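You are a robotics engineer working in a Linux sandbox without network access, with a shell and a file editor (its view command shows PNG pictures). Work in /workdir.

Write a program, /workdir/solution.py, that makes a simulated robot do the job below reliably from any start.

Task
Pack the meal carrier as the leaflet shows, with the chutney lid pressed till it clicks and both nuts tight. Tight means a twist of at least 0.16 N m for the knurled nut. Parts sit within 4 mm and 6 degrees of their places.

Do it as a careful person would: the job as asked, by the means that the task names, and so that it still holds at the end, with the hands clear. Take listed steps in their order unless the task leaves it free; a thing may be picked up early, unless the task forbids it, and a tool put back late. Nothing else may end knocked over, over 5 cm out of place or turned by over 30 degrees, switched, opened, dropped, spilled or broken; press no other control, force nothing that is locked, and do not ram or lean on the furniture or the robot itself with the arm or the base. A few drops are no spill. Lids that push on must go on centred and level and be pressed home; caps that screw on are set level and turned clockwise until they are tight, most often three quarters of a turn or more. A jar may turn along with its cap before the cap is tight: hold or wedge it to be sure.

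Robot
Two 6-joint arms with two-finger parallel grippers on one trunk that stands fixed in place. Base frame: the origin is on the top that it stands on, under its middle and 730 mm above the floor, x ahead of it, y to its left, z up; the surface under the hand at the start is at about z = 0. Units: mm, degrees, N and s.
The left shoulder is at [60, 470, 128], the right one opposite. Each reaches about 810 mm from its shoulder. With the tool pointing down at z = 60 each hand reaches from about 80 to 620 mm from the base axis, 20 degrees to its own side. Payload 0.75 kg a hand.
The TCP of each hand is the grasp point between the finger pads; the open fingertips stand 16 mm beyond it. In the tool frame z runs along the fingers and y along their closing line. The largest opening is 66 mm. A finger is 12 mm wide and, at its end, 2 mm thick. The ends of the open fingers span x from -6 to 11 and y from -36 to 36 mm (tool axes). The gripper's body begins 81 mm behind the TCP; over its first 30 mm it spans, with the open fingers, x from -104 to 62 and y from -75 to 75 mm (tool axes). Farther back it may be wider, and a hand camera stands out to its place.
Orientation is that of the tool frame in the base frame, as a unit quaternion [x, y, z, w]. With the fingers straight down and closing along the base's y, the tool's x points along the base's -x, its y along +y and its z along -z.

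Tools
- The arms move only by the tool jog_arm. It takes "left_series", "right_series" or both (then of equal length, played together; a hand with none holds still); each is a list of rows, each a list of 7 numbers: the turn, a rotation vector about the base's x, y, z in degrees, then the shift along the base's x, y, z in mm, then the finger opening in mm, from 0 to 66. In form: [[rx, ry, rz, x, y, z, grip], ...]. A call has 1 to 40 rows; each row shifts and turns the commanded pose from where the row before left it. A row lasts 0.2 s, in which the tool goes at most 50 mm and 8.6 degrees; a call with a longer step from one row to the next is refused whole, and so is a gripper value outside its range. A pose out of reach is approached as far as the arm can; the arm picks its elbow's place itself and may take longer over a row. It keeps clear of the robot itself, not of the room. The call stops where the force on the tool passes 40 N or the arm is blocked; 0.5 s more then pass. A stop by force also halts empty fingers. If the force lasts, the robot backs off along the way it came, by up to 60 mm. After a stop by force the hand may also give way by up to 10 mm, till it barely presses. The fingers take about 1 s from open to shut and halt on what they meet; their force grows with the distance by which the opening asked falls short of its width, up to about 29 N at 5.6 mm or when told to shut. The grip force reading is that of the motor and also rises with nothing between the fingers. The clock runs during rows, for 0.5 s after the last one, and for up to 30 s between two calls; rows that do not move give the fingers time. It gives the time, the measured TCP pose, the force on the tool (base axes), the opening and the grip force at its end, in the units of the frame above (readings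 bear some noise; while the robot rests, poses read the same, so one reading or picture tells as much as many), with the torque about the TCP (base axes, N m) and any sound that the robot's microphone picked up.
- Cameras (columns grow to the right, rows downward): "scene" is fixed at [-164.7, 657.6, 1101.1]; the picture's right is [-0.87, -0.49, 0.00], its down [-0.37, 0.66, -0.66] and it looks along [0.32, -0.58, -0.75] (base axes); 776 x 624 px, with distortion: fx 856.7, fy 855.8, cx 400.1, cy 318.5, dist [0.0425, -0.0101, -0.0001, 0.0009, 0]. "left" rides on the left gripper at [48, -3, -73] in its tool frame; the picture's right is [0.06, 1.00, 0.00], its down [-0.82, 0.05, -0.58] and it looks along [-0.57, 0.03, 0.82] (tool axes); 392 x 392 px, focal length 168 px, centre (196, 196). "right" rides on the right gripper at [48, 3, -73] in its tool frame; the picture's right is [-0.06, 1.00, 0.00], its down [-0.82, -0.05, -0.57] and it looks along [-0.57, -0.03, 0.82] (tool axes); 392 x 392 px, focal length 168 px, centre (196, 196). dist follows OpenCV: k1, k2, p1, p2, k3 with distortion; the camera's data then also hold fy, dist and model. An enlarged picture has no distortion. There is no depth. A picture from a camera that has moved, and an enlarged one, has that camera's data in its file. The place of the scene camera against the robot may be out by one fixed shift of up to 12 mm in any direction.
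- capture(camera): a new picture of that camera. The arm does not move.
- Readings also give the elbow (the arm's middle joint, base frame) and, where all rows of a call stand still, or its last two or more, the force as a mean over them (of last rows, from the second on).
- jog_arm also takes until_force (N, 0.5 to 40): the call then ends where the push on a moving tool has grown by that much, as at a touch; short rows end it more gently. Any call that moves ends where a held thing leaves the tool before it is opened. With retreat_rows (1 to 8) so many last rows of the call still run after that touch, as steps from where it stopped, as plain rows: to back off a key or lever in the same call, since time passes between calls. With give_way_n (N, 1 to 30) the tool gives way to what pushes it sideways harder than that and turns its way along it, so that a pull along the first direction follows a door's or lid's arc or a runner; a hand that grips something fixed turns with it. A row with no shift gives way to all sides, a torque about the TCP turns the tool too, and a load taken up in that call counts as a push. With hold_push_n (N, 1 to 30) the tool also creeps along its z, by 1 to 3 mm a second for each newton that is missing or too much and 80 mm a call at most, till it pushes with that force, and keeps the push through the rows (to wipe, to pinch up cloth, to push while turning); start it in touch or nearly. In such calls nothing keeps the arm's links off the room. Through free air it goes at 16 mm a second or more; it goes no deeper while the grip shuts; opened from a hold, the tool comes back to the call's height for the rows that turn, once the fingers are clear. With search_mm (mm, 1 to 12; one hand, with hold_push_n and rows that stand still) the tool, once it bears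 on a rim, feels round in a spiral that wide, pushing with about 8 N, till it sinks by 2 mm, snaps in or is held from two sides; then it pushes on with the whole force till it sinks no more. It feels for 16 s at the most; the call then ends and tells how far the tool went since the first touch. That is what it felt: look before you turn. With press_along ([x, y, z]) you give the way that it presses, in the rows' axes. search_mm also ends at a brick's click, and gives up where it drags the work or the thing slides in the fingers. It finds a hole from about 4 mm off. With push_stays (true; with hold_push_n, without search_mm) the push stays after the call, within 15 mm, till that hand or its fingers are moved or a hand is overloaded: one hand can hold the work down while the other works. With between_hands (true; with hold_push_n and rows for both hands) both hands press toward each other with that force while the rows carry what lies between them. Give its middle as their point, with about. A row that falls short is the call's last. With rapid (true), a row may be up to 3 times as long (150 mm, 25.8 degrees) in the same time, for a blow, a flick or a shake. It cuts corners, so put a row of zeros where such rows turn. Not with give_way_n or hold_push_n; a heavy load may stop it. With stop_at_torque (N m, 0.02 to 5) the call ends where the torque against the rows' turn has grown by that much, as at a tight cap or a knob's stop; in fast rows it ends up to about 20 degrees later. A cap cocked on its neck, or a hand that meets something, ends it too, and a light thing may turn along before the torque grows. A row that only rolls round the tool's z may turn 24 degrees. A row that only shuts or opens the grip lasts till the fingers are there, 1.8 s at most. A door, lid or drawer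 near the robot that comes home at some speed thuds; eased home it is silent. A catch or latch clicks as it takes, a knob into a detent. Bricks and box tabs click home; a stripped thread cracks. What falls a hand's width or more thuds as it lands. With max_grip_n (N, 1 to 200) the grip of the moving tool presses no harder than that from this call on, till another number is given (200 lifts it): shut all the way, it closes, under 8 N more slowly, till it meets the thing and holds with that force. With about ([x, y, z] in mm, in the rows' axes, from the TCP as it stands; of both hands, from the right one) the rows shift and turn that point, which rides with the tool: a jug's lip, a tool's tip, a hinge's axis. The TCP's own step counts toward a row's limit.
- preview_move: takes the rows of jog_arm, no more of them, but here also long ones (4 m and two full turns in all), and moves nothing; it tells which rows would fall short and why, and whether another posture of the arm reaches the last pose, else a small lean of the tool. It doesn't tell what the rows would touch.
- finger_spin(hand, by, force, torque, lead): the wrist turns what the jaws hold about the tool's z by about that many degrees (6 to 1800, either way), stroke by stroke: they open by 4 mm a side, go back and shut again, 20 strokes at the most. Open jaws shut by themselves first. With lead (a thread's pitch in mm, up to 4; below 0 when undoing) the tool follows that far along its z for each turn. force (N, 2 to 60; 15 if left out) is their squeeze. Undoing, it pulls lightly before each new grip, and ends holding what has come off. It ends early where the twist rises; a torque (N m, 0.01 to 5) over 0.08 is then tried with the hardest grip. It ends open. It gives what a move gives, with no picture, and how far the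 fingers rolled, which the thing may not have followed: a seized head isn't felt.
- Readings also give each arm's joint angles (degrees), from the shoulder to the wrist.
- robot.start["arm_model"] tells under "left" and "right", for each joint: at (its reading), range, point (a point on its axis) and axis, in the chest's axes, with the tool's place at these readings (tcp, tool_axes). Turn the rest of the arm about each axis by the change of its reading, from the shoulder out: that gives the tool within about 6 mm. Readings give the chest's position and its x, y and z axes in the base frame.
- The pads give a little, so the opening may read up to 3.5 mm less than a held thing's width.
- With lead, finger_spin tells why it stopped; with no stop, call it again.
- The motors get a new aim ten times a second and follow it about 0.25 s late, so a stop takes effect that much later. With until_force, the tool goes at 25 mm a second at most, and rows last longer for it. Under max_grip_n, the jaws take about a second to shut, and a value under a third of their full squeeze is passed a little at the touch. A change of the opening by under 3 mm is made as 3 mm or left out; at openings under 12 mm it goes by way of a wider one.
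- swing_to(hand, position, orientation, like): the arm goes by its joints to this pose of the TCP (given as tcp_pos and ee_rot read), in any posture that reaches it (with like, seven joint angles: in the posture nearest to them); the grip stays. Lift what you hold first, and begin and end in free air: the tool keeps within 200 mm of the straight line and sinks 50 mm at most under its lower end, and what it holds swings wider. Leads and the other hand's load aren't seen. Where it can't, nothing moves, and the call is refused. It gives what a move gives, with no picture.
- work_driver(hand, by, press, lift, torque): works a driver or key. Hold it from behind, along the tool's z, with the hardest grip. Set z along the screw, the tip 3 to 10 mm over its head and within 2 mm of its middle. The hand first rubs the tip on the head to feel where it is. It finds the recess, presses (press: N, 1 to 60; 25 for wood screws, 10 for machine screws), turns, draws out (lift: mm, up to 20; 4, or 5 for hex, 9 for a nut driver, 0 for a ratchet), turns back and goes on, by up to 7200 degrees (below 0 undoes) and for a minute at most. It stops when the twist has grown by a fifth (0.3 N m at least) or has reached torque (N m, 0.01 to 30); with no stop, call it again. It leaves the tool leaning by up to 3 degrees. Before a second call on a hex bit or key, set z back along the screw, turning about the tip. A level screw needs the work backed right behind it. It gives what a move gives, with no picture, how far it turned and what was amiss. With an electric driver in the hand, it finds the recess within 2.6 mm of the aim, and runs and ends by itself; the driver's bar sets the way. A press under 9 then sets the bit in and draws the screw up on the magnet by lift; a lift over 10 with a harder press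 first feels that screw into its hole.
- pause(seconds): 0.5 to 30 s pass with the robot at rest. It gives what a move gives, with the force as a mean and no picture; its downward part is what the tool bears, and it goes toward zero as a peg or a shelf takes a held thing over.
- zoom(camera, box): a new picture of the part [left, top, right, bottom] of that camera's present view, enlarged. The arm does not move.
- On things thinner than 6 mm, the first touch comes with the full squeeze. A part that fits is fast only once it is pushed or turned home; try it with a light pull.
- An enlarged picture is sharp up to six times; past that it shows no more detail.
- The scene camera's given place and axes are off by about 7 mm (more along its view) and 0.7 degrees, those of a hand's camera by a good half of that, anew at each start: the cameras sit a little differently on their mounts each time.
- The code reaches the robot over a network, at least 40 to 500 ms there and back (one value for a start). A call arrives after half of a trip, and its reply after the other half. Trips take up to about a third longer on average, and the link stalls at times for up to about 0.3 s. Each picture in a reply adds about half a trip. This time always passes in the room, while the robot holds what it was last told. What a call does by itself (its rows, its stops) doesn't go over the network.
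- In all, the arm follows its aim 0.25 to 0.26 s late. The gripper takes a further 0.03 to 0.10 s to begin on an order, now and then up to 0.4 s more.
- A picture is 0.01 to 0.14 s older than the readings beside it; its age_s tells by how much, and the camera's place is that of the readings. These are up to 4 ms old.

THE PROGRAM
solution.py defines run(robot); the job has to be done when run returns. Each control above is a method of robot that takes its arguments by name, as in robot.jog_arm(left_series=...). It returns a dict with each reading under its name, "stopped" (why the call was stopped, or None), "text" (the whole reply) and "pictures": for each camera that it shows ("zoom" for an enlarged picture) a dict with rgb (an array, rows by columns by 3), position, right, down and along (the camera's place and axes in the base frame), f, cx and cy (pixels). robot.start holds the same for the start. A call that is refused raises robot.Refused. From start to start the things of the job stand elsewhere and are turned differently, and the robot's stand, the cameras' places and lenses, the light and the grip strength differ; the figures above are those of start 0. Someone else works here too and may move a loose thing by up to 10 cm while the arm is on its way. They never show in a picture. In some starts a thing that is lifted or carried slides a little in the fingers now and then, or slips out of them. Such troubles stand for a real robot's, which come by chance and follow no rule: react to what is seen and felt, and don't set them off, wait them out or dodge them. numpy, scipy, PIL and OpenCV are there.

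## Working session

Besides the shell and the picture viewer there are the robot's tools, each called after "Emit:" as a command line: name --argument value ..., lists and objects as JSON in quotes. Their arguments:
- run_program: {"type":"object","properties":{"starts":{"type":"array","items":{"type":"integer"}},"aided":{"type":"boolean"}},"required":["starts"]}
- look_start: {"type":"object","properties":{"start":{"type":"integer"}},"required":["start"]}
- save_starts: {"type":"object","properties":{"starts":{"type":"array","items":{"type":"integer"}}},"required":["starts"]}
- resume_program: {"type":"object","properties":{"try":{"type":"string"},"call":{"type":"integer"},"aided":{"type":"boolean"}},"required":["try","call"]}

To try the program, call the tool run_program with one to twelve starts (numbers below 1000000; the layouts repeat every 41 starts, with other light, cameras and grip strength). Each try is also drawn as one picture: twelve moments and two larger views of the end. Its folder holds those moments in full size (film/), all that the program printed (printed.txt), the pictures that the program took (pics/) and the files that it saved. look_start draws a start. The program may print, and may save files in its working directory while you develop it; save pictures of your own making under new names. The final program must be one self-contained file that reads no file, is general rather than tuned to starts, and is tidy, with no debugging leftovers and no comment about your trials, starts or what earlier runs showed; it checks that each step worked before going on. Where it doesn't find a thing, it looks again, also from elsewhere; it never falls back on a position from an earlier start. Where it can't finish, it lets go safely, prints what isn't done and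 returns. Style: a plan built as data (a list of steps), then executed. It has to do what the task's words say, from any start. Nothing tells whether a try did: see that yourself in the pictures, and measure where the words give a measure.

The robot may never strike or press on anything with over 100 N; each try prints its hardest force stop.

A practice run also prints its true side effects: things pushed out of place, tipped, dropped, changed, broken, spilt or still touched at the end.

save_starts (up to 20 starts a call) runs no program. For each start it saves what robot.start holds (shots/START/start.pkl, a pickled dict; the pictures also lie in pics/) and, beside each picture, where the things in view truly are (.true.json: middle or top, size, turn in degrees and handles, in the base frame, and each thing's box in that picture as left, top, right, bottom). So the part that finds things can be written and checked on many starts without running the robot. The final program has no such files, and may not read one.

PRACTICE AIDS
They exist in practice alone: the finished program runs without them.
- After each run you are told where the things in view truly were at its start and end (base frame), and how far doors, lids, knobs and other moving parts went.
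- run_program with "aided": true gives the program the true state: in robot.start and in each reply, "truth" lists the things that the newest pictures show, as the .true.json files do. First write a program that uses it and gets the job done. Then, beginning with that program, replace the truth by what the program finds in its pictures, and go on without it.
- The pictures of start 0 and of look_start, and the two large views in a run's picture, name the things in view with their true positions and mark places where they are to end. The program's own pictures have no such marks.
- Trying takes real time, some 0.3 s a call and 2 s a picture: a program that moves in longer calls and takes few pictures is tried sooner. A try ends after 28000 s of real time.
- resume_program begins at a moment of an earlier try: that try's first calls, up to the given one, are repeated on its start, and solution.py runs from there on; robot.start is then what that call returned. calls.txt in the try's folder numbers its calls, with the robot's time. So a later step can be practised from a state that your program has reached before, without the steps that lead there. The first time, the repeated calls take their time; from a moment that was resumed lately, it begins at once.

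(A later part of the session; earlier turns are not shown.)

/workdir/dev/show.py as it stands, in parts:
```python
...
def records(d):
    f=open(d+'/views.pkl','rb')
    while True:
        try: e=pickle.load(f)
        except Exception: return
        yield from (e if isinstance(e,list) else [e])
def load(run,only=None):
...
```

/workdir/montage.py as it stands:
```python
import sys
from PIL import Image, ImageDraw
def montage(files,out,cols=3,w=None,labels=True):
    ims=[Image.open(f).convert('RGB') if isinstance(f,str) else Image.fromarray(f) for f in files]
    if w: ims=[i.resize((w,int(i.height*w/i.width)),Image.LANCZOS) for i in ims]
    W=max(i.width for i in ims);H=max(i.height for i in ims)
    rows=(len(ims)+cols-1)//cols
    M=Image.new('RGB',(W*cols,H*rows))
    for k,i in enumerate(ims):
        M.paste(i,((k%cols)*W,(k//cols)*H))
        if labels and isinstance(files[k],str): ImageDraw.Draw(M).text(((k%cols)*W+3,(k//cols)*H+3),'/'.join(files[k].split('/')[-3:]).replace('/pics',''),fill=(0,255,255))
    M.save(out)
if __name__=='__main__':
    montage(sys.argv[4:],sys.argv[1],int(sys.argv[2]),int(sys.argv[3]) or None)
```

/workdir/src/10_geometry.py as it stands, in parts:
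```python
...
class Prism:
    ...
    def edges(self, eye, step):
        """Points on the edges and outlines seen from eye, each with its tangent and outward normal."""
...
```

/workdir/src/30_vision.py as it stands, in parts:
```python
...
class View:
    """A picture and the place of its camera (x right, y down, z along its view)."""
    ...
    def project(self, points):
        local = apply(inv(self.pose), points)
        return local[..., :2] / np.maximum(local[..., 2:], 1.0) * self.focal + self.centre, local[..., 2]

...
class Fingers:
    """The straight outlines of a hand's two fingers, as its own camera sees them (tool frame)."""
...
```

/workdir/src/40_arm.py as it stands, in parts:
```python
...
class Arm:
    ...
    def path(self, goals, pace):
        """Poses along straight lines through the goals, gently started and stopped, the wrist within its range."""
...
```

View /workdir/runs/025_start41/film.png

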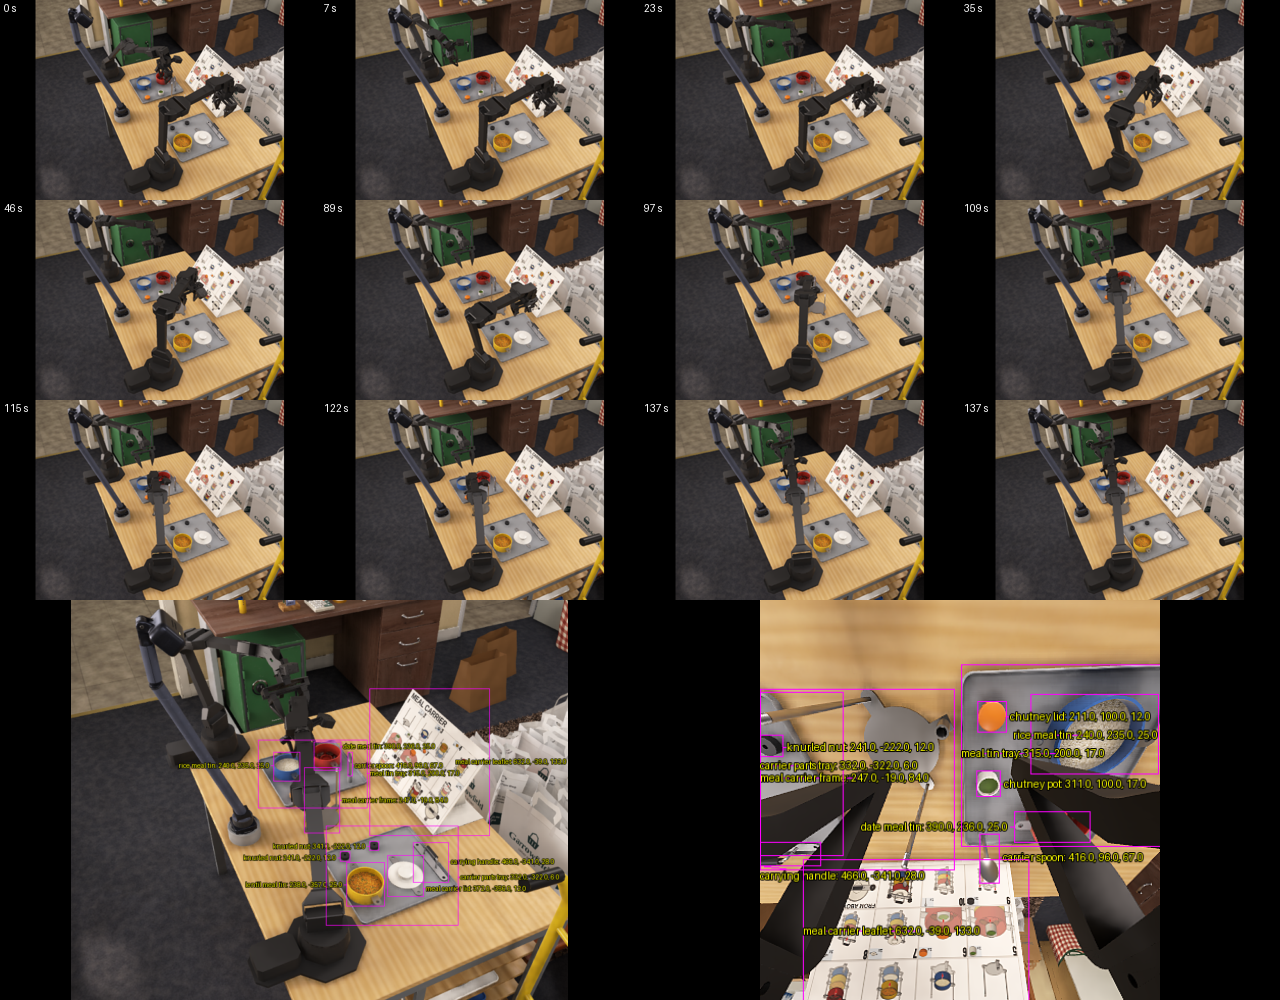

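```bash
cd /workdir/runs/025_start41; ls . film pics | head -80; sed -n 26,46p calls.txt | cut -c1-400
```

```text
.:
calls.txt
film
film.png
log.txt
pics
printed.txt
solution.py
states.pkl
views.pkl

film:
00_0s.png
01_7s.png
02_23s.png
03_35s.png
04_46s.png
05_89s.png
06_97s.png
07_109s.png
08_115s.png
09_122s.png
10_137s.png
11_137s.png

pics:
000_left.json
000_left.png
000_right.json
000_right.png
000_scene.json
000_scene.png
002_left.json
002_left.png
005_left.json
005_left.png
008_left.json
008_left.png
012_left.json
012_left.png
015_right.json
015_right.png
017_right.json
017_right.png
020_right.json
020_right.png
024_right.json
024_right.png
028_zoom.json
028_zoom.png
032_right.json
032_right.png
035_right.json
035_right.png
26 101.7 s jog_arm
27 101.8 s capture
28 103.4 s jog_arm
29 109.2 s jog_arm
30 110.8 s jog_arm
31 112.3 s jog_arm
32 113.7 s jog_arm
33 115.5 s jog_arm
34 117.0 s jog_arm
35 118.4 s jog_arm
36 120.2 s jog_arm
37 121.8 s jog_arm
38 124.9 s jog_arm
39 127.0 s jog_arm
40 129.4 s jog_arm
41 130.7 s jog_arm
42 133.2 s jog_arm
43 134.6 s jog_arm
44 137.0 s jog_arm
```

```bash
cd /workdir; cut -c1-220 runs/025_start46/log.txt | sed -n '/STEP 3/,$p' | grep -v "zoom\|capture" | head -70
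```

```text
=== STEP 3 put on rice tin from call 41 cpu 66 wall 417 rss 265
grip rice tin [290.  241.3  50. ] tilt [0. 0.] yaw 88.7 crowding 0.00 effort 0.77
 #42 t=149 jog l 15  [295.0, 252.9, 160.1] F [1.6, -0.1, -0.4] w 66.0 0.0   
locate rice tin True l:ricetin=0.82/464 rot [0. 0. 0.] mm [11.7 -1.1  3.3] at [251.2 244.3   7.3] tilt [0. 0.] yaw -91.3
 #44 t=152 jog l 7  [307.4, 250.0, 97.0] F [1.7, -0.4, -1.6] w 22.4 0.1   
 #45 t=154 jog l 4  [309.0, 248.1, 101.8] F [-0.7, -0.9, -0.3] w 22.4 0.1   
 #46 t=155 jog l 4  [308.2, 249.6, 98.5] F [-0.2, -0.2, -1.3] w 22.4 0.0   
reach 3 calls within 2 miss [ 0.3  0.7 -0.4  0.7] lean 0.2
locate rice tin True l:ricetin=0.71/335 rot [0.  0.  0.1] mm [-1.5  1.3  1.4] at [249.7 245.7   8.7] tilt [0. 0.] yaw -91.2
 #48 t=158 jog l 7  [307.3, 250.2, 64.3] F [0.9, 0.1, -1.8] w 22.4 0.0   
reach 1 calls within 1.2 miss [-0.1  0.5 -0.9  0.9] lean 0.1
locate rice tin True l:ricetin=0.60/302 rot [ 0.   0.  -0.3] mm [-1.1  0.5  1. ] at [248.6 246.2   9.6] tilt [0. 0.] yaw -91.5
reach 0 calls within 1.2 miss [-0.5 -0.6 -0.6  1.9] lean 0.1
 #50 t=161 jog l 2 {'max_grip_n': 200} [307.5, 250.0, 64.6] F [0.2, -1.0, -1.0] w 0.0 18.4   [0.06, 0.03, 0.01]
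 #51 t=162 jog l 2 {'max_grip_n': 200} [307.6, 249.9, 64.8] F [1.4, -1.9, -1.9] w 21.9 0.0   [0.09, 0.03, -0.01]
 #52 t=165 jog l 9  [308.7, 249.5, 113.2] F [1.6, -1.6, 0.4] w 21.9 0.1   
 #53 t=168 jog l 8  [307.7, 252.4, 242.8] F [-0.1, -0.1, 0.7] w 65.6 0.2   
detect rice tin 1 True 0.3s [252.1 243.    4. ] tilt [0. 0.] yaw -91.2 err [6. 0.] -1
 #55 t=172 jog l 12  [257.2, 254.8, 243.1] F [0.7, -1.0, 0.9] w 65.6 0.1   
 #57 t=174 jog l 7  [252.5, 357.1, 241.8] F [-1.3, -0.1, 0.5] w 65.6 0.0   
evidence rice tin 150 [247.1 245.8   7.4] tilt [0. 0.] yaw -91.4 [([246.0, 243.0, 25.0], 0, -90.0)]
grip rice tin [297.7 241.6  53.4] tilt [0. 0.] yaw 88.6 crowding 0.00 effort 0.76
 #59 t=181 jog l 19  [302.6, 252.5, 157.6] F [2.0, -2.0, -0.4] w 65.6 0.1   
locate rice tin True l:ricetin=0.77/457 rot [0.  0.  0.3] mm [ 3.8 -1.7  0.1] at [250.9 244.1   7.5] tilt [0. 0.] yaw -91.1
 #61 t=184 jog l 7  [308.0, 252.4, 95.5] F [-0.8, -0.4, -2.0] w 22.4 0.0   
 #62 t=186 jog l 3  [309.6, 249.0, 102.6] F [0.8, -1.0, -0.1] w 22.4 0.0   
 #63 t=187 jog l 4  [308.7, 248.8, 98.3] F [1.3, -2.1, -0.1] w 22.4 0.1   
reach 3 calls within 2 miss [ 0.6 -0.   0.4  1.1] lean 0.5
locate rice tin True l:ricetin=0.69/337 rot [0.  0.  0.1] mm [-1.4  1.4  0.9] at [249.6 245.6   8.4] tilt [0. 0.] yaw -91.0
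 #65 t=190 jog l 7  [306.5, 250.0, 62.6] F [0.5, -0.2, -2.1] w 22.4 0.1   
 #66 t=192 jog l 4  [308.8, 249.5, 67.5] F [0.8, -0.3, -0.3] w 22.4 0.1   
 #67 t=194 jog l 4  [307.3, 248.9, 64.7] F [-0.2, -0.5, -0.7] w 22.4 0.1   
reach 3 calls within 1.2 miss [0.4 0.4 0.4 0.2] lean 0.5
locate rice tin True l:ricetin=0.71/280 rot [ 0.   0.  -0.6] mm [-1.2  0.7  0.8] at [248.4 246.2   9.2] tilt [0. 0.] yaw -91.6
reach 0 calls within 1.2 miss [-0.3 -0.9  0.6  1. ] lean 0.5
 #69 t=196 jog l 2 {'max_grip_n': 200} [307.4, 249.0, 64.9] F [1.2, -0.1, -0.5] w 0.0 18.2   [-0.01, 0.01, 0.02]
 #70 t=198 jog l 2 {'max_grip_n': 200} [307.5, 249.0, 65.0] F [0.1, 0.0, -0.3] w 21.9 0.2   [0.0, 0.02, 0.0]
 #71 t=201 jog l 9  [307.4, 250.3, 112.6] F [-0.2, -0.4, -0.3] w 21.9 0.0   
 #72 t=203 jog l 8  [306.4, 253.1, 241.8] F [-2.2, 0.9, -0.6] w 65.5 0.0   
detect rice tin 1 True 0.3s [251.8 242.3   4. ] tilt [0. 0.] yaw -91.2 err [ 6. -1.] -1
 #74 t=207 jog l 12  [256.8, 254.3, 242.4] F [-0.5, -0.3, 1.5] w 65.5 0.1   
 #76 t=210 jog l 7  [252.9, 356.8, 241.3] F [-0.6, 0.6, -0.4] w 65.5 0.1   
evidence rice tin 170 [247.8 245.7   6.2] tilt [0. 0.] yaw -91.4 [([246.0, 243.0, 25.0], 0, -90.0)]
grip rice tin [298.4 241.4  52.2] tilt [0. 0.] yaw 88.6 crowding 0.00 effort 0.76
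 #78 t=217 jog l 19  [305.4, 252.9, 155.6] F [1.9, -1.6, -0.4] w 65.5 0.1   
locate rice tin True l:ricetin=0.81/467 rot [0.  0.  0.2] mm [ 3.1 -1.1  1.1] at [250.9 244.6   7.3] tilt [0. 0.] yaw -91.3
 #80 t=220 jog l 7  [307.3, 250.4, 95.9] F [2.2, -1.3, -0.6] w 22.4 0.0   
 #81 t=221 jog l 4  [308.6, 249.6, 101.2] F [0.3, 0.0, -1.0] w 22.4 0.0   
reach 2 calls within 2 miss [ 0. -0. -0. -2.] lean 0.4
locate rice tin True l:ricetin=0.70/335 rot [0.  0.  0.1] mm [-1.4  1.1  1.4] at [249.5 245.7   8.7] tilt [0. 0.] yaw -91.2
 #83 t=225 jog l 8  [306.5, 250.2, 64.1] F [1.3, -1.3, -1.7] w 22.4 0.0   
 #84 t=226 jog l 3  [308.2, 249.6, 63.9] F [2.4, -3.0, -0.6] w 22.4 0.0   
reach 2 calls within 1.2 miss [ 0.2 -0.6 -0.3  1.3] lean 0.4
locate rice tin True l:ricetin=0.59/285 rot [ 0.   0.  -0.3] mm [-0.9  0.7  0.7] at [248.5 246.4   9.4] tilt [0. 0.] yaw -91.5
 #86 t=229 jog l 4  [306.1, 248.9, 66.7] F [0.6, -0.3, -1.2] w 22.4 0.1   
reach 1 calls within 1.2 miss [-0.3  0.4  0.9 -0.9] lean 0.6
 #87 t=230 jog l 2 {'max_grip_n': 200} [306.0, 249.1, 66.9] F [-0.2, -0.6, 0.2] w 0.0 18.7   [-0.02, 0.06, 0.01]
 #88 t=232 jog l 2 {'max_grip_n': 200} [306.0, 249.1, 66.9] F [1.0, -0.2, -0.6] w 21.9 0.1   [0.0, 0.04, 0.01]
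 #89 t=235 jog l 9  [305.0, 251.6, 115.7] F [-1.2, 1.6, -0.2] w 21.9 0.1   
 #90 t=237 jog l 8  [305.3, 252.1, 243.3] F [0.3, 0.1, 0.0] w 65.5 0.0   
detect rice tin 1 True 0.3s [251.6 243.    4. ] tilt [0. 0.] yaw -91.1 err [ 6. -0.] -1
 #92 t=242 jog l 12  [258.3, 255.5, 240.8] F [-1.0, 1.4, -2.2] w 65.5 0.1   
 #94 t=244 jog l 7  [251.5, 356.7, 243.2] F [0.4, -0.7, 1.9] w 65.5 0.0   
evidence rice tin 163 [246.9 246.2   8. ] tilt [0. 0.] yaw -91.5 [([246.0, 243.0, 25.0], 0, -90.0)]
grip rice tin [297.5 241.9  54. ] tilt [0. 0.] yaw 88.5 crowding 0.00 effort 0.76
 #96 t=252 jog l 19  [304.5, 253.2, 156.8] F [2.1, -1.6, -0.3] w 65.5 0.1   
locate rice tin True l:ricetin=0.78/461 rot [0.  0.  0.3] mm [ 4.3 -1.9 -0.8] at [251.2 244.3   7.3] tilt [0. 0.] yaw -91.1
 #98 t=255 jog l 7  [307.6, 250.7, 95.7] F [1.1, -0.1, -1.9] w 21.8 0.0   
 #99 t=256 jog l 5  [308.6, 248.4, 100.7] F [1.3, -1.0, -0.2] w 21.8 0.2   
reach 2 calls within 2 miss [ 0.4  0.2  0.9 -1.5] lean 0.9
```

```bash
cd /workdir; cut -c1-220 runs/025_start46/log.txt | sed -n '1,/STEP 3/p' | grep -v "zoom\|capture\|^ #" | head -50; cat dev/show.py; python - <<'E'
import pickle,numpy as np
np.set_printoptions(precision=1,suppress=True,linewidth=200)
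for s in range(41,51):
    S=pickle.load(open(f'/workdir/runs/025_start{s}/states.pkl','rb'))
    for h in('left','right'):
        a=S[2]['arms'][h];print(s,h,'seen',a['seen_mount'][:3,3],'mount',a['mount'][:3,3],'offs',np.degrees(a['offsets']))
E
```

```text
=== STEP 0 survey  from call 0 cpu 1 wall 0 rss 265
detect rice tin 1 True 0.3s [248.2 267.9   4. ] tilt [0. 0.] yaw -87.5 err [ 2. 25.] 3
detect date tin 1 True 0.3s [410.7 270.2   4. ] tilt [0. 0.] yaw -90.2 err [15. 28.] -0
detect chutney pot 1 True 0.0s [325.1 130.1   4. ] tilt [0. 0.] yaw -0.0 err [ 9. 23.] 90
detect chutney lid 1 True 0.0s [222.2 131.6   4. ] tilt [0. 0.] yaw -0.0 err [ 6. 24.] 90
detect rice tin 4 True 1.0s [245.8 251.    4. ] tilt [0. 0.] yaw -90.9 err [-0.  8.] -1
detect date tin 4 True 1.3s [398.7 248.8   4. ] tilt [0. 0.] yaw -91.0 err [3. 7.] -1
detect chutney pot 4 True 0.1s [314.4 114.1   4. ] tilt [0. 0.] yaw 0.0 err [-2.  7.] -90
detect chutney lid 4 True 0.1s [213.3 116.6   4. ] tilt [0. 0.] yaw 0.0 err [-3.  9.] -90
detect spoon 4 True 4.4s [420.5 106.2   4. ] tilt [0. 0.] yaw -78.5 err [-0.  4.] 11
=== STEP 1 survey  from call 9 cpu 12 wall 71 rss 265
detect lentil tin 1 True 0.3s [ 236.7 -375.8    4. ] tilt [0. 0.] yaw -91.5 err [  1. -11.] -1
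detect carrier lid 1 True 0.3s [ 371.5 -379.8    4. ] tilt [0. 0.] yaw -91.2 err [  2. -12.] -0
detect nut 1 True 0.1s [ 244.4 -241.4    4. ] tilt [0. 0.] yaw 0.0 err [  2. -10.] -89
detect nut 1 True 0.1s [ 343.4 -244.1    4. ] tilt [0. 0.] yaw -0.0 err [  1. -12.] -89
detect lentil tin 4 True 1.3s [ 236.7 -362.2    4. ] tilt [0. 0.] yaw -90.1 err [1. 3.] 1
detect carrier lid 4 True 1.4s [ 371.2 -362.4    4. ] tilt [0. 0.] yaw -90.3 err [1. 6.] 1
detect handle 4 True 17.0s [ 465.7 -347.6    4. ] tilt [0. 0.] yaw -90.3 err [2. 6.] 1
detect nut 4 True 0.3s [ 241.1 -226.4    4. ] tilt [0. 0.] yaw 0.0 err [-1.  5.] -89
detect nut 4 True 0.3s [ 341.7 -226.7    4. ] tilt [0. 0.] yaw -0.0 err [-0.  5.] -89
detect frame 4 True 28.2s [355.2 -80.    0. ] tilt [0. 0.] yaw -88.8 err [-2.  7.] 1
=== STEP 2 set out frame from call 18 cpu 64 wall 280 rss 265
grip frame [283.9 -79.8  38. ] tilt [0. 0.] yaw -88.9 crowding 0.00 effort 0.58
locate frame True r:frame=0.93/373 rot [0. 0. 0.] mm [-0.5  0.4  1.2] at [355.4 -81.    1.2] tilt [0. 0.] yaw -88.9
reach 3 calls within 2 miss [ 0.  -0.   0.9 -0.8] lean 0.2
locate frame True r:frame=0.86/227 rot [ 0.   0.  -0.1] mm [-0.1  0.6  0.6] at [355.4 -80.3   1.8] tilt [0. 0.] yaw -88.9
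reach 2 calls within 1.2 miss [-0.  -0.5 -0.2  0.5] lean 0.6
locate frame True r:frame=0.84/214 rot [0.  0.  0.1] mm [-0.1  0.2 -0.6] at [355.2 -80.2   1.2] tilt [0. 0.] yaw -88.8
reach 0 calls within 1.2 miss [ 0.1 -0.6 -0.2 -0.1] lean 0.6
reach 5 calls within 3 miss [0.3 0.4 0.8 4.7] lean 0.5
=== STEP 3 put on rice tin from call 41 cpu 66 wall 417 rss 265
import sys;sys.path.insert(0,'/workdir/dev')
from lib import *
def records(d):
    f=open(d+'/views.pkl','rb')
    while True:
        try: e=pickle.load(f)
        except Exception: return
        yield from (e if isinstance(e,list) else [e])
def load(run,only=None):
    d=glob.glob(f'/workdir/runs/{run}*')[0] if not os.path.exists(run) else run
    out={}
    for e in records(d):
        if only is not None and e['n'] not in only: continue
        v=View(dict(rgb=cv2.imdecode(e['png'],-1),f=e['f'],cx=e['cx'],cy=e['cy']),e['pose'],e['angles'])
        v.clear=np.unpackbits(e['clear'])[:v.clear.size].reshape(v.clear.shape)
        v.e=e;v.parts=[Part(n,T,k) for n,k,T,_,_ in e['fit']];out[e['n']]=v
    return out
if __name__=='__main__':
    V=load(sys.argv[1],[int(a.rstrip('r')) for a in sys.argv[4:]]);cols=int(sys.argv[2]);scale=float(sys.argv[3]);ims=[]
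    for a in sys.argv[4:]:
        raw=a.endswith('r');v=V[int(a.rstrip('r'))]
        im=overlay(v,[] if raw else v.parts,scale);cv2.putText(im,a+v.e['side'][0],(4,16),0,.55,(255,0,255),2);ims.append(im)
    montage(ims,'/tmp/m.png',cols)
41 left seen [ 48.3  -3.  -68. ] mount [ 48.7  -2.9 -68.5] offs [-0.   0.1 -0.2 -2.4  0.6  0.4]
41 right seen [ 42.5   7.3 -68.8] mount [ 42.7   7.4 -68.9] offs [ 0.  -0.  -0.2  0.1 -0.3 -1.6]
42 left seen [ 44.3  -0.8 -72.4] mount [ 44.8  -0.6 -72.8] offs [ 0.   0.1 -0.2 -1.1 -0.2 -2.7]
42 right seen [ 45.8   5.5 -68.2] mount [ 46.3   5.5 -68.5] offs [ 0.   0.2 -0.7  1.1 -1.5  2.3]
43 left seen [ 49.6  -6.3 -75.2] mount [ 49.4  -6.4 -75.8] offs [-0.  -0.1 -0.6  1.3 -0.2  5.4]
43 right seen [ 47.2  -2.5 -75.2] mount [ 47.9  -2.5 -75.6] offs [ 0.   0.1 -0.4  0.6  0.1  1. ]
44 left seen [ 47.3  -1.1 -72.9] mount [ 47.7  -1.  -73.5] offs [-0.   0.  -0.3  2.2 -2.1 -1.7]
44 right seen [ 49.1   2.2 -73. ] mount [ 49.6   2.2 -73.2] offs [ 0.  -0.1 -0.2  3.9  0.8 -0.8]
45 left seen [ 47.5  -3.3 -71.4] mount [ 47.6  -3.3 -71.8] offs [ 0.  -0.2  0.1  1.7  0.7 -2.7]
45 right seen [ 46.9   2.4 -68.6] mount [ 47.5   2.4 -68.9] offs [ 0.   0.1 -0.3  1.   0.7  2.8]
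46 left seen [ 50.7   3.4 -88. ] mount [ 49.5   3.5 -86.9] offs [ 0.   0.9  1.2  3.6 -2.5 -1.5]
46 right seen [ 42.    1.6 -66.2] mount [ 42.7   1.5 -66.5] offs [ 0.  -0.1  0.1  1.6 -0.8 -1. ]
47 left seen [ 42.9  -2.9 -73.6] mount [ 43.1  -2.7 -74. ] offs [-0.  -0.3 -0.4  4.4 -0.6 -0.9]
47 right seen [ 44.3   1.8 -76.3] mount [ 44.8   1.7 -76.6] offs [ 0.   0.2 -0.3 -4.  -0.3  4.2]
48 left seen [ 49.6  -5.6 -75.8] mount [ 49.8  -5.7 -76.3] offs [ 0.  -0.  -0.1 -1.5 -1.2  2.5]
48 right seen [ 48.9   2.1 -69.7] mount [ 49.3   2.  -69.8] offs [ 0.  -0.  -0.4  2.7  1.2 -0.3]
49 left seen [ 46.5  -4.5 -73.3] mount [ 46.5  -4.3 -73.8] offs [ 0.  -0.2 -0.2  2.1  2.7  1.6]
49 right seen [ 46.7   1.5 -64.8] mount [ 47.    1.4 -65. ] offs [ 0.   0.  -0.3  1.7  0.5 -2. ]
50 left seen [ 50.3  -2.4 -73.6] mount [ 50.8  -2.1 -73.7] offs [ 0.  -0.2 -0.2 -0.1 -2.7  0.1]
50 right seen [ 45.5   0.2 -71.7] mount [ 46.    0.4 -72.1] offs [ 0.   0.2 -0.5 -3.7  0.1  0.4]
```

```bash
cd /workdir; cat dev/lib.py; ls runs/025_start46/pics | head -12; cat runs/025_start46/pics/000_left.json; python - <<'E'
import sys;sys.path.insert(0,'/workdir/dev')
from show import *
S=pickle.load(open('/workdir/runs/025_start46/states.pkl','rb'))[2]['arms']['left']
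ims=[]
for f in ['000_left','002_left','005_left']:
    try: j=json.load(open(f'runs/025_start46/pics/{f}.json'))
    except Exception as e: print(e);continue
    rgb=cv2.imread(f'runs/025_start46/pics/{f}.png')[...,::-1].copy()
    v=View(dict(rgb=rgb,f=S['focal'],cx=196,cy=196),S['seen_mount'])
    px=v.project(Fingers(66).edges()[0])[0]
    im=cv2.resize((255*(rgb/255.)**0.6).astype(np.uint8)[...,::-1],None,fx=1.5,fy=1.5,interpolation=cv2.INTER_CUBIC)
    for p in px: cv2.circle(im,tuple((p*1.5).astype(int)),1,(0,255,0),-1)
    ims.append(im)
cv2.imwrite('/tmp/m2.png',np.hstack(ims))
E
```

```text
import glob,sys,pickle,os
_root='/workdir'
sys.path.insert(0,_root)
for _f in sorted(glob.glob(_root+'/src/*.py')): exec(compile(open(_f).read(),_f,'exec'))
from montage import montage
np.set_printoptions(precision=2,suppress=True,linewidth=200)
KIND={'meal carrier frame':'frame','rice meal tin':'rice tin','lentil meal tin':'lentil tin','date meal tin':'date tin','meal carrier lid':'carrier lid','carrying handle':'handle','chutney pot':'chutney pot','chutney lid':'chutney lid','knurled nut':'nut','carrier spoon':'spoon'}
def true_parts(truth):
    out=[]
    for t in truth:
        if t['name'] not in KIND: continue
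        T=upright([*t['centre'][:2],t['foot_top_z'][0]],t['yaw'])
        if 'frame' in t['name']: T=T@shift(y=13.6)
        out.append(Part(KIND[t['name']],place=T))
    return out
def overlay(view,parts,scale=1.5,screens=(),col=(0,255,0)):
    im=cv2.resize(view.rgb,None,fx=scale,fy=scale,interpolation=cv2.INTER_CUBIC)
    if not parts: return im
    f=Fit([view],parts,[Freedom([view],view.eye,1,1)],screens)
    for _,_,px,_,_ in f.samples(4):
        for u in px: cv2.circle(im,(int((u[0]*scale-.5)*16),int((u[1]*scale-.5)*16)),9,col,-1,cv2.LINE_AA,4)
    return im
def tool_read(r,h): return pose(Rotation.from_quat(r[h+'_ee_rot']).as_matrix(),r[h+'_tcp_pos'])
def plot(Y,title='',w=450,h=300):
    Y=np.array(Y,float).reshape(len(Y),-1);im=np.full((h,w,3),255,np.uint8);lo,hi=Y.min(),Y.max();hi+=1e-9
    fy=lambda y:int(h-12-(y-lo)/(hi-lo)*(h-36));st=10**np.floor(np.log10((hi-lo)/2));st*=2 if (hi-lo)/st>10 else 1
    for g in np.arange(np.ceil(lo/st),hi/st)*st: cv2.line(im,(0,fy(g)),(w,fy(g)),(215,215,215));cv2.putText(im,'%.3g'%g,(0,fy(g)),0,.35,(0,0,0))
    for y,c in zip(Y.T,[(0,0,220),(230,120,0),(0,160,0),(220,0,0),(150,0,200),(100,100,100)]):
        P=np.array([(int(30+i*(w-40)/max(1,len(y)-1)),fy(v)) for i,v in enumerate(y)]);cv2.polylines(im,[P],False,c,1,cv2.LINE_AA)
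        for p in P: cv2.circle(im,tuple(map(int,p)),2,c,-1)
    cv2.putText(im,title,(30,14),0,.45,(0,0,0));return im
000_left.json
000_left.png
000_right.json
000_right.png
000_scene.json
000_scene.png
002_left.json
002_left.png
005_left.json
005_left.png
008_left.json
008_left.png
{"position": [349.5, 467.5, 353.1], "right": [-0.0595, 0.9982, 0.0013], "down": [0.8243, 0.0484, 0.5641], "along": [0.563, 0.0346, -0.8258], "f": 168.2, "cx": 196.0, "cy": 196.0, "age_s": 0.023}name 'json' is not defined
name 'json' is not defined
name 'json' is not definedTraceback (most recent call last):
  File "<stdin>", line 14, in <module>
    return _nx.concatenate(arrs, 1, dtype=dtype, casting=casting)
           ~~~~~~~~~~~~~~~^^^^^^^^^^^^^^^^^^^^^^^^^^^^^^^^^^^^^^^
ValueError: need at least one array to concatenate
```

```bash
cd /workdir; python - <<'E'
import sys,json;sys.path.insert(0,'/workdir/dev')
from show import *
S=pickle.load(open('/workdir/runs/025_start46/states.pkl','rb'))[2]['arms']['left']
ims=[]
for f in ['000_left','002_left','005_left']:
    rgb=cv2.imread(f'runs/025_start46/pics/{f}.png')[...,::-1].copy()
    v=View(dict(rgb=rgb,f=S['focal'],cx=196,cy=196),S['seen_mount'])
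    px=v.project(Fingers(66).edges()[0])[0]
    im=cv2.resize((255*(rgb/255.)**0.6).astype(np.uint8)[...,::-1],None,fx=1.5,fy=1.5,interpolation=cv2.INTER_CUBIC)
    for p in px: cv2.circle(im,tuple((p*1.5).astype(int)),1,(0,255,0),-1)
    ims.append(im)
cv2.imwrite('/tmp/m2.png',np.hstack(ims))
E
```

```text
(no output)
```

View /tmp/m2.png

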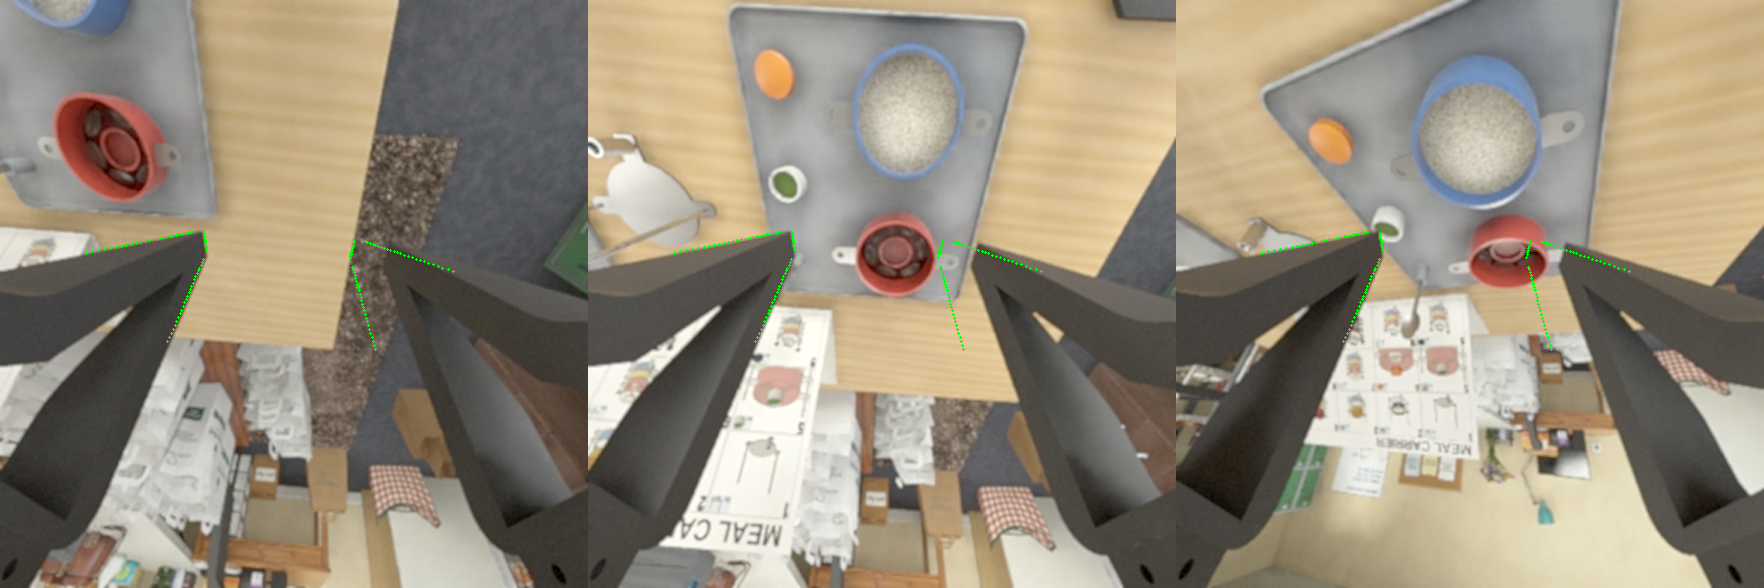

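```bash
cd /workdir; python - <<'E'
import cv2,numpy as np
ims=[cv2.resize(cv2.imread('runs/025_start41/film/'+f)[100:420,280:520],None,fx=2,fy=2,interpolation=cv2.INTER_CUBIC) for f in ['07_109s.png','08_115s.png','09_122s.png']]
print(cv2.imread('runs/025_start41/film/07_109s.png').shape)
cv2.imwrite('/tmp/m2.png',(255*(np.hstack(ims)/255.)**0.7).astype(np.uint8))
E
for r in runs/0{17,18,20,25}_start*; do echo -n "$r: "; sed -n '/STEP 2/,/STEP 3/p' $r/log.txt | grep -A9 "max_grip_n': 200" | head -10 | grep "^ #" | sed -n '1,8p' | awk '{for(i=1;i<=NF;i++) if($i=="w") printf "w%s/F%s ", $(i+1), $(i-1)}'; echo; done
```

```text
(400, 640, 3)
runs/017_start1: w18.2/F0.2] w18.9/F-4.8] w18.4/F-0.1] w18.4/F-5.1] w18.4/F-3.9] w18.4/F-5.0] w18.4/F-4.5] w18.2/F6.2] 
runs/017_start10: w18.1/F-0.5] w18.1/F-5.4] w18.1/F-6.0] w18.1/F-4.8] w18.1/F-3.4] w18.1/F-6.1] w18.1/F-5.4] w18.1/F-4.9] 
runs/017_start11: w18.2/F-0.2] w18.2/F-4.7] w18.2/F-5.1] w18.2/F-4.6] w18.2/F-5.7] w18.2/F-5.4] w18.2/F-4.6] w18.2/F-5.5] 
runs/017_start12: w18.0/F1.1] w18.4/F-5.8] w18.4/F-3.5] w18.4/F-5.5] w18.4/F-6.6] w18.4/F-7.0] w18.4/F-5.5] w18.0/F-0.7] 
runs/017_start2: w18.1/F-0.3] w18.1/F-5.0] w18.1/F-5.0] w18.1/F-1.1] w18.1/F-3.9] w18.1/F-3.8] w18.3/F-3.5] w18.1/F-5.2] 
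runs/017_start4: w18.4/F0.2] w18.7/F-5.7] w18.4/F-4.7] w18.4/F-4.6] w18.4/F-6.2] w18.4/F-5.2] w18.4/F-5.3] w18.4/F-3.8] 
runs/017_start5: w18.2/F0.8] w18.2/F-7.1] w18.2/F-5.1] w18.2/F-0.2] w18.2/F0.3] w18.2/F-5.2] w18.2/F-5.0] w18.2/F-4.3] 
runs/017_start7: w18.2/F0.4] w18.2/F-4.9] w18.2/F-4.8] w18.2/F-5.6] w18.2/F-6.2] w18.2/F-6.5] w18.2/F-5.4] w18.2/F-5.1] 
runs/017_start8: w18.3/F0.6] w18.3/F-4.7] w18.3/F-5.8] w18.3/F-6.9] w18.3/F-6.1] w18.3/F-5.1] w18.3/F-5.4] w18.3/F-3.8] 
runs/018_start0: w18.1/F0.1] w18.1/F-6.7] w18.1/F-4.9] w18.1/F-4.8] w18.1/F-5.7] w18.1/F-4.6] w18.1/F-4.7] w18.1/F0.1] 
runs/018_start13: w18.2/F-0.1] w18.2/F-4.9] w18.2/F-5.3] w18.2/F-6.5] w18.2/F-7.4] w18.2/F-6.6] w18.2/F-6.1] w18.2/F-6.4] 
runs/018_start14: w18.2/F0.1] w18.5/F-5.1] w18.2/F-3.5] w18.2/F-1.7] w18.5/F-4.1] w18.2/F11.3] w27.4/F0.6] w27.4/F-1.8] 
runs/018_start15: w18.2/F0.7] w18.2/F-5.7] w18.2/F-5.5] w18.2/F-3.8] w18.2/F-3.3] w18.2/F-5.4] w18.2/F-4.6] w18.2/F-5.0] 
runs/018_start16: w18.1/F-0.5] w18.1/F-5.4] w18.1/F-4.1] w18.1/F-1.1] w18.1/F-6.4] w18.1/F-6.2] w18.1/F-5.7] w18.1/F-7.4] 
runs/018_start17: w18.1/F0.5] w18.2/F-5.3] w18.2/F4.4] w18.2/F-4.6] w18.2/F-5.0] w18.2/F-4.6] w18.2/F3.8] w27.2/F-0.4] 
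runs/018_start18: w18.3/F-0.7] w0.0/F-1.1] w27.0/F-0.8] w27.0/F0.1] w66.0/F2.3] 
runs/018_start19: w18.2/F0.9] w18.2/F-5.6] w18.2/F-1.4] w18.2/F-5.7] w18.2/F-5.1] w18.2/F-6.1] w18.2/F-0.8] w18.2/F-4.4] 
runs/018_start3: w18.0/F0.0] w18.2/F-6.0] w18.2/F-5.9] w18.2/F-4.5] w18.2/F-6.1] w18.2/F-6.9] w18.2/F-6.7] w18.2/F-5.3] 
runs/018_start6: w18.1/F0.5] w18.1/F-6.4] w18.1/F-4.6] w18.1/F-1.4] w18.1/F-4.7] w18.1/F-6.3] w18.1/F-6.3] w18.1/F-5.5] 
runs/020_start1: w18.4/F-0.2] w19.0/F-4.6] w18.4/F-2.8] w18.4/F-5.1] w18.4/F-5.7] w18.4/F-7.0] w18.5/F-4.3] w18.2/F-4.1] 
runs/020_start10: w18.1/F0.5] w18.1/F-5.7] w18.1/F-4.5] w18.1/F-6.5] w18.1/F-3.3] w18.1/F-5.5] w18.1/F-6.5] w18.1/F-4.6] 
runs/020_start11: w18.0/F-0.3] w18.2/F-5.2] w18.2/F-5.9] w18.2/F-5.2] w18.2/F-5.4] w18.2/F-4.6] w18.2/F-5.4] w18.2/F-6.2] 
runs/020_start12: w18.0/F-1.4] w18.4/F-5.2] w18.4/F-6.1] w18.4/F-5.2] w18.4/F-4.0] w18.4/F-4.2] w18.4/F-5.3] w18.4/F-5.0] 
runs/020_start2: w18.1/F-0.2] w18.1/F-5.5] w18.3/F-3.8] w18.1/F-4.6] w18.3/F-4.8] w18.1/F-5.4] w18.1/F-5.8] w18.1/F-4.7] 
runs/020_start4: w18.4/F-0.6] w18.7/F-4.3] w18.4/F-5.2] w18.4/F-7.0] w18.4/F-5.3] w18.4/F-4.4] w18.4/F-7.0] w18.4/F-5.7] 
runs/020_start5: w18.1/F0.3] w18.2/F-5.7] w18.2/F-0.3] w18.2/F-5.9] w18.2/F-5.2] w18.2/F-4.9] w18.2/F-5.7] w18.1/F1.7] 
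runs/020_start7: w18.2/F0.4] w18.2/F-5.6] w18.2/F-3.3] w18.2/F-5.5] w18.2/F-5.7] w18.2/F-5.5] w18.2/F-5.7] w18.2/F-5.5] 
runs/020_start8: w18.0/F-0.4] w18.3/F-4.9] w18.3/F-5.6] w18.3/F-7.3] w18.3/F-5.7] w18.3/F-7.0] w18.3/F-5.8] w18.3/F-5.4] 
runs/020_start9: w18.0/F-0.4] w18.3/F-5.3] w18.3/F-6.1] w18.3/F-6.8] w18.3/F-6.1] w18.3/F-7.1] w18.3/F-5.9] w18.3/F-4.5] 
runs/025_start41: w18.0/F0.2] w16.8/F-1.6] w16.8/F13.1] w16.8/F14.8] w16.8/F11.3] w16.8/F8.9] w16.8/F8.5] w17.0/F5.1] 
runs/025_start42: w18.3/F0.1] w18.3/F-6.1] w18.3/F-3.5] w18.3/F-4.2] w18.3/F-4.1] w18.3/F-5.5] w18.3/F-5.1] w18.3/F-5.5] 
runs/025_start43: w18.1/F0.6] w18.2/F-4.6] w18.2/F-4.9] w18.2/F-6.4] w18.2/F-4.6] w18.2/F-5.5] w18.2/F-6.5] w18.1/F0.6] 
runs/025_start44: w18.2/F0.1] w18.2/F-5.0] w18.2/F-6.2] w18.2/F-4.3] w18.2/F-6.7] w18.2/F-7.1] w18.2/F-6.4] w18.2/F-5.5] 
runs/025_start45: w18.1/F0.4] w18.2/F-4.6] w18.2/F-5.4] w18.2/F-5.6] w18.2/F-5.3] w18.2/F-5.4] w18.2/F-5.9] w18.1/F-1.0] 
runs/025_start46: w18.2/F-0.7] w18.2/F-5.0] w18.2/F-6.8] w18.2/F-5.9] w18.2/F-5.3] w18.2/F-5.1] w18.2/F-5.1] w18.4/F0.0] 
runs/025_start47: w18.1/F0.2] w18.2/F-4.9] w18.2/F-5.1] w18.2/F-5.5] w18.2/F-5.3] w18.2/F-5.2] w18.2/F-5.8] w18.2/F-5.1] 
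runs/025_start48: w18.2/F0.1] w19.0/F-5.5] w18.4/F-4.7] w18.4/F-5.2] w18.2/F-4.6] w18.4/F-4.9] w18.4/F-4.9] w18.4/F-3.5] 
runs/025_start49: w18.2/F-0.3] w18.2/F-5.7] w18.2/F-6.2] w18.2/F-4.7] w18.2/F-3.9] w18.2/F-5.5] w18.2/F-4.9] w18.2/F-3.9] 
runs/025_start50: w18.1/F0.5] w18.1/F-6.1] w18.1/F-6.9] w18.1/F-5.7] w18.1/F-5.6] w18.1/F-5.9] w18.1/F-3.5] w27.0/F0.2] 
```

```bash
cd /workdir; python - <<'E'
import cv2,numpy as np
ims=[cv2.resize(cv2.imread('runs/025_start41/film/'+f)[90:260,240:390],None,fx=3.5,fy=3.5,interpolation=cv2.INTER_CUBIC) for f in ['07_109s.png','08_115s.png','09_122s.png']]
cv2.imwrite('/tmp/m2.png',(255*(np.hstack(ims)/255.)**0.7).astype(np.uint8))
import pickle,sys
sys.path.insert(0,'dev')
from show import *
for e in records('runs/025_start41'):
    if e['n']>20: print(e['n'],[(t['centre'],t['yaw'],t['tilt']) for t in e['truth'] if 'frame' in t['name']],e['tool'][:3,3],np.degrees(e['angles']))
E
sed -n '/STEP 2/,/STEP 3/p' runs/025_start46/log.txt | grep "^ #" | cut -c1-150 | sed -n '10,30p'
```

```text
21 [([342.0, -67.0, 84.0], -83.0, 0)] [287.58 -69.45 195.39] [ 60.74  21.1   67.5   -0.89  92.81 -35.26]
24 [([342.0, -67.0, 84.0], -83.0, 0)] [283.93 -70.73  73.54] [ 60.77  24.06  86.55  -0.25  70.07 -34.94]
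27 [([342.0, -67.0, 84.0], -83.0, 0)] [284.71 -70.64  38.11] [ 60.51  26.7   89.53   0.21  64.23 -35.3 ]
 #28 capture right 
 #29 t=114 jog r 2 {'max_grip_n': 200} [286.6, -82.7, 39.5] F [1.1, 2.2, -0.7] w 18.2 25.6   [0.05, -0.01, 0.0]
 #30 t=120 jog r 26  [232.0, 26.2, 55.3] F [-0.1, -0.5, -5.0] w 18.2 25.9   
 #31 t=122 jog r 4  [232.5, 27.5, 41.0] F [-1.5, -3.4, -6.8] w 18.2 25.8   
 #32 t=123 jog r 3  [232.3, 27.2, 41.3] F [0.2, -0.8, -5.9] w 18.2 26.2   
 #33 t=125 jog r 5  [233.4, 27.4, 41.9] F [1.5, 4.8, -5.3] w 18.2 25.8   
 #34 t=127 jog r 5  [231.8, 27.3, 42.3] F [2.6, 5.2, -5.1] w 18.2 26.2   
 #35 t=129 jog r 5  [232.3, 26.7, 41.6] F [2.2, 6.6, -5.1] w 18.2 26.2   
 #36 t=130 jog r 4  [232.3, 26.3, 41.0] F [-0.9, -3.1, 0.0] w 18.4 25.7   
 #37 t=132 jog r 2 {'max_grip_n': 200} [232.3, 26.3, 41.0] F [0.0, 1.2, 0.4] w 27.4 0.0   [0.01, 0.04, 0.01]
 #38 t=136 jog r 13  [234.4, 29.9, 111.9] F [0.1, 0.9, -1.1] w 27.4 0.2   
 #39 t=144 jog r 36  [224.5, -202.2, 276.1] F [-0.4, -1.1, 1.1] w 66.0 0.0   
 #40 zoom left [107, 9, 270, 172] 
 #41 zoom right [115, 10, 269, 164] 
```

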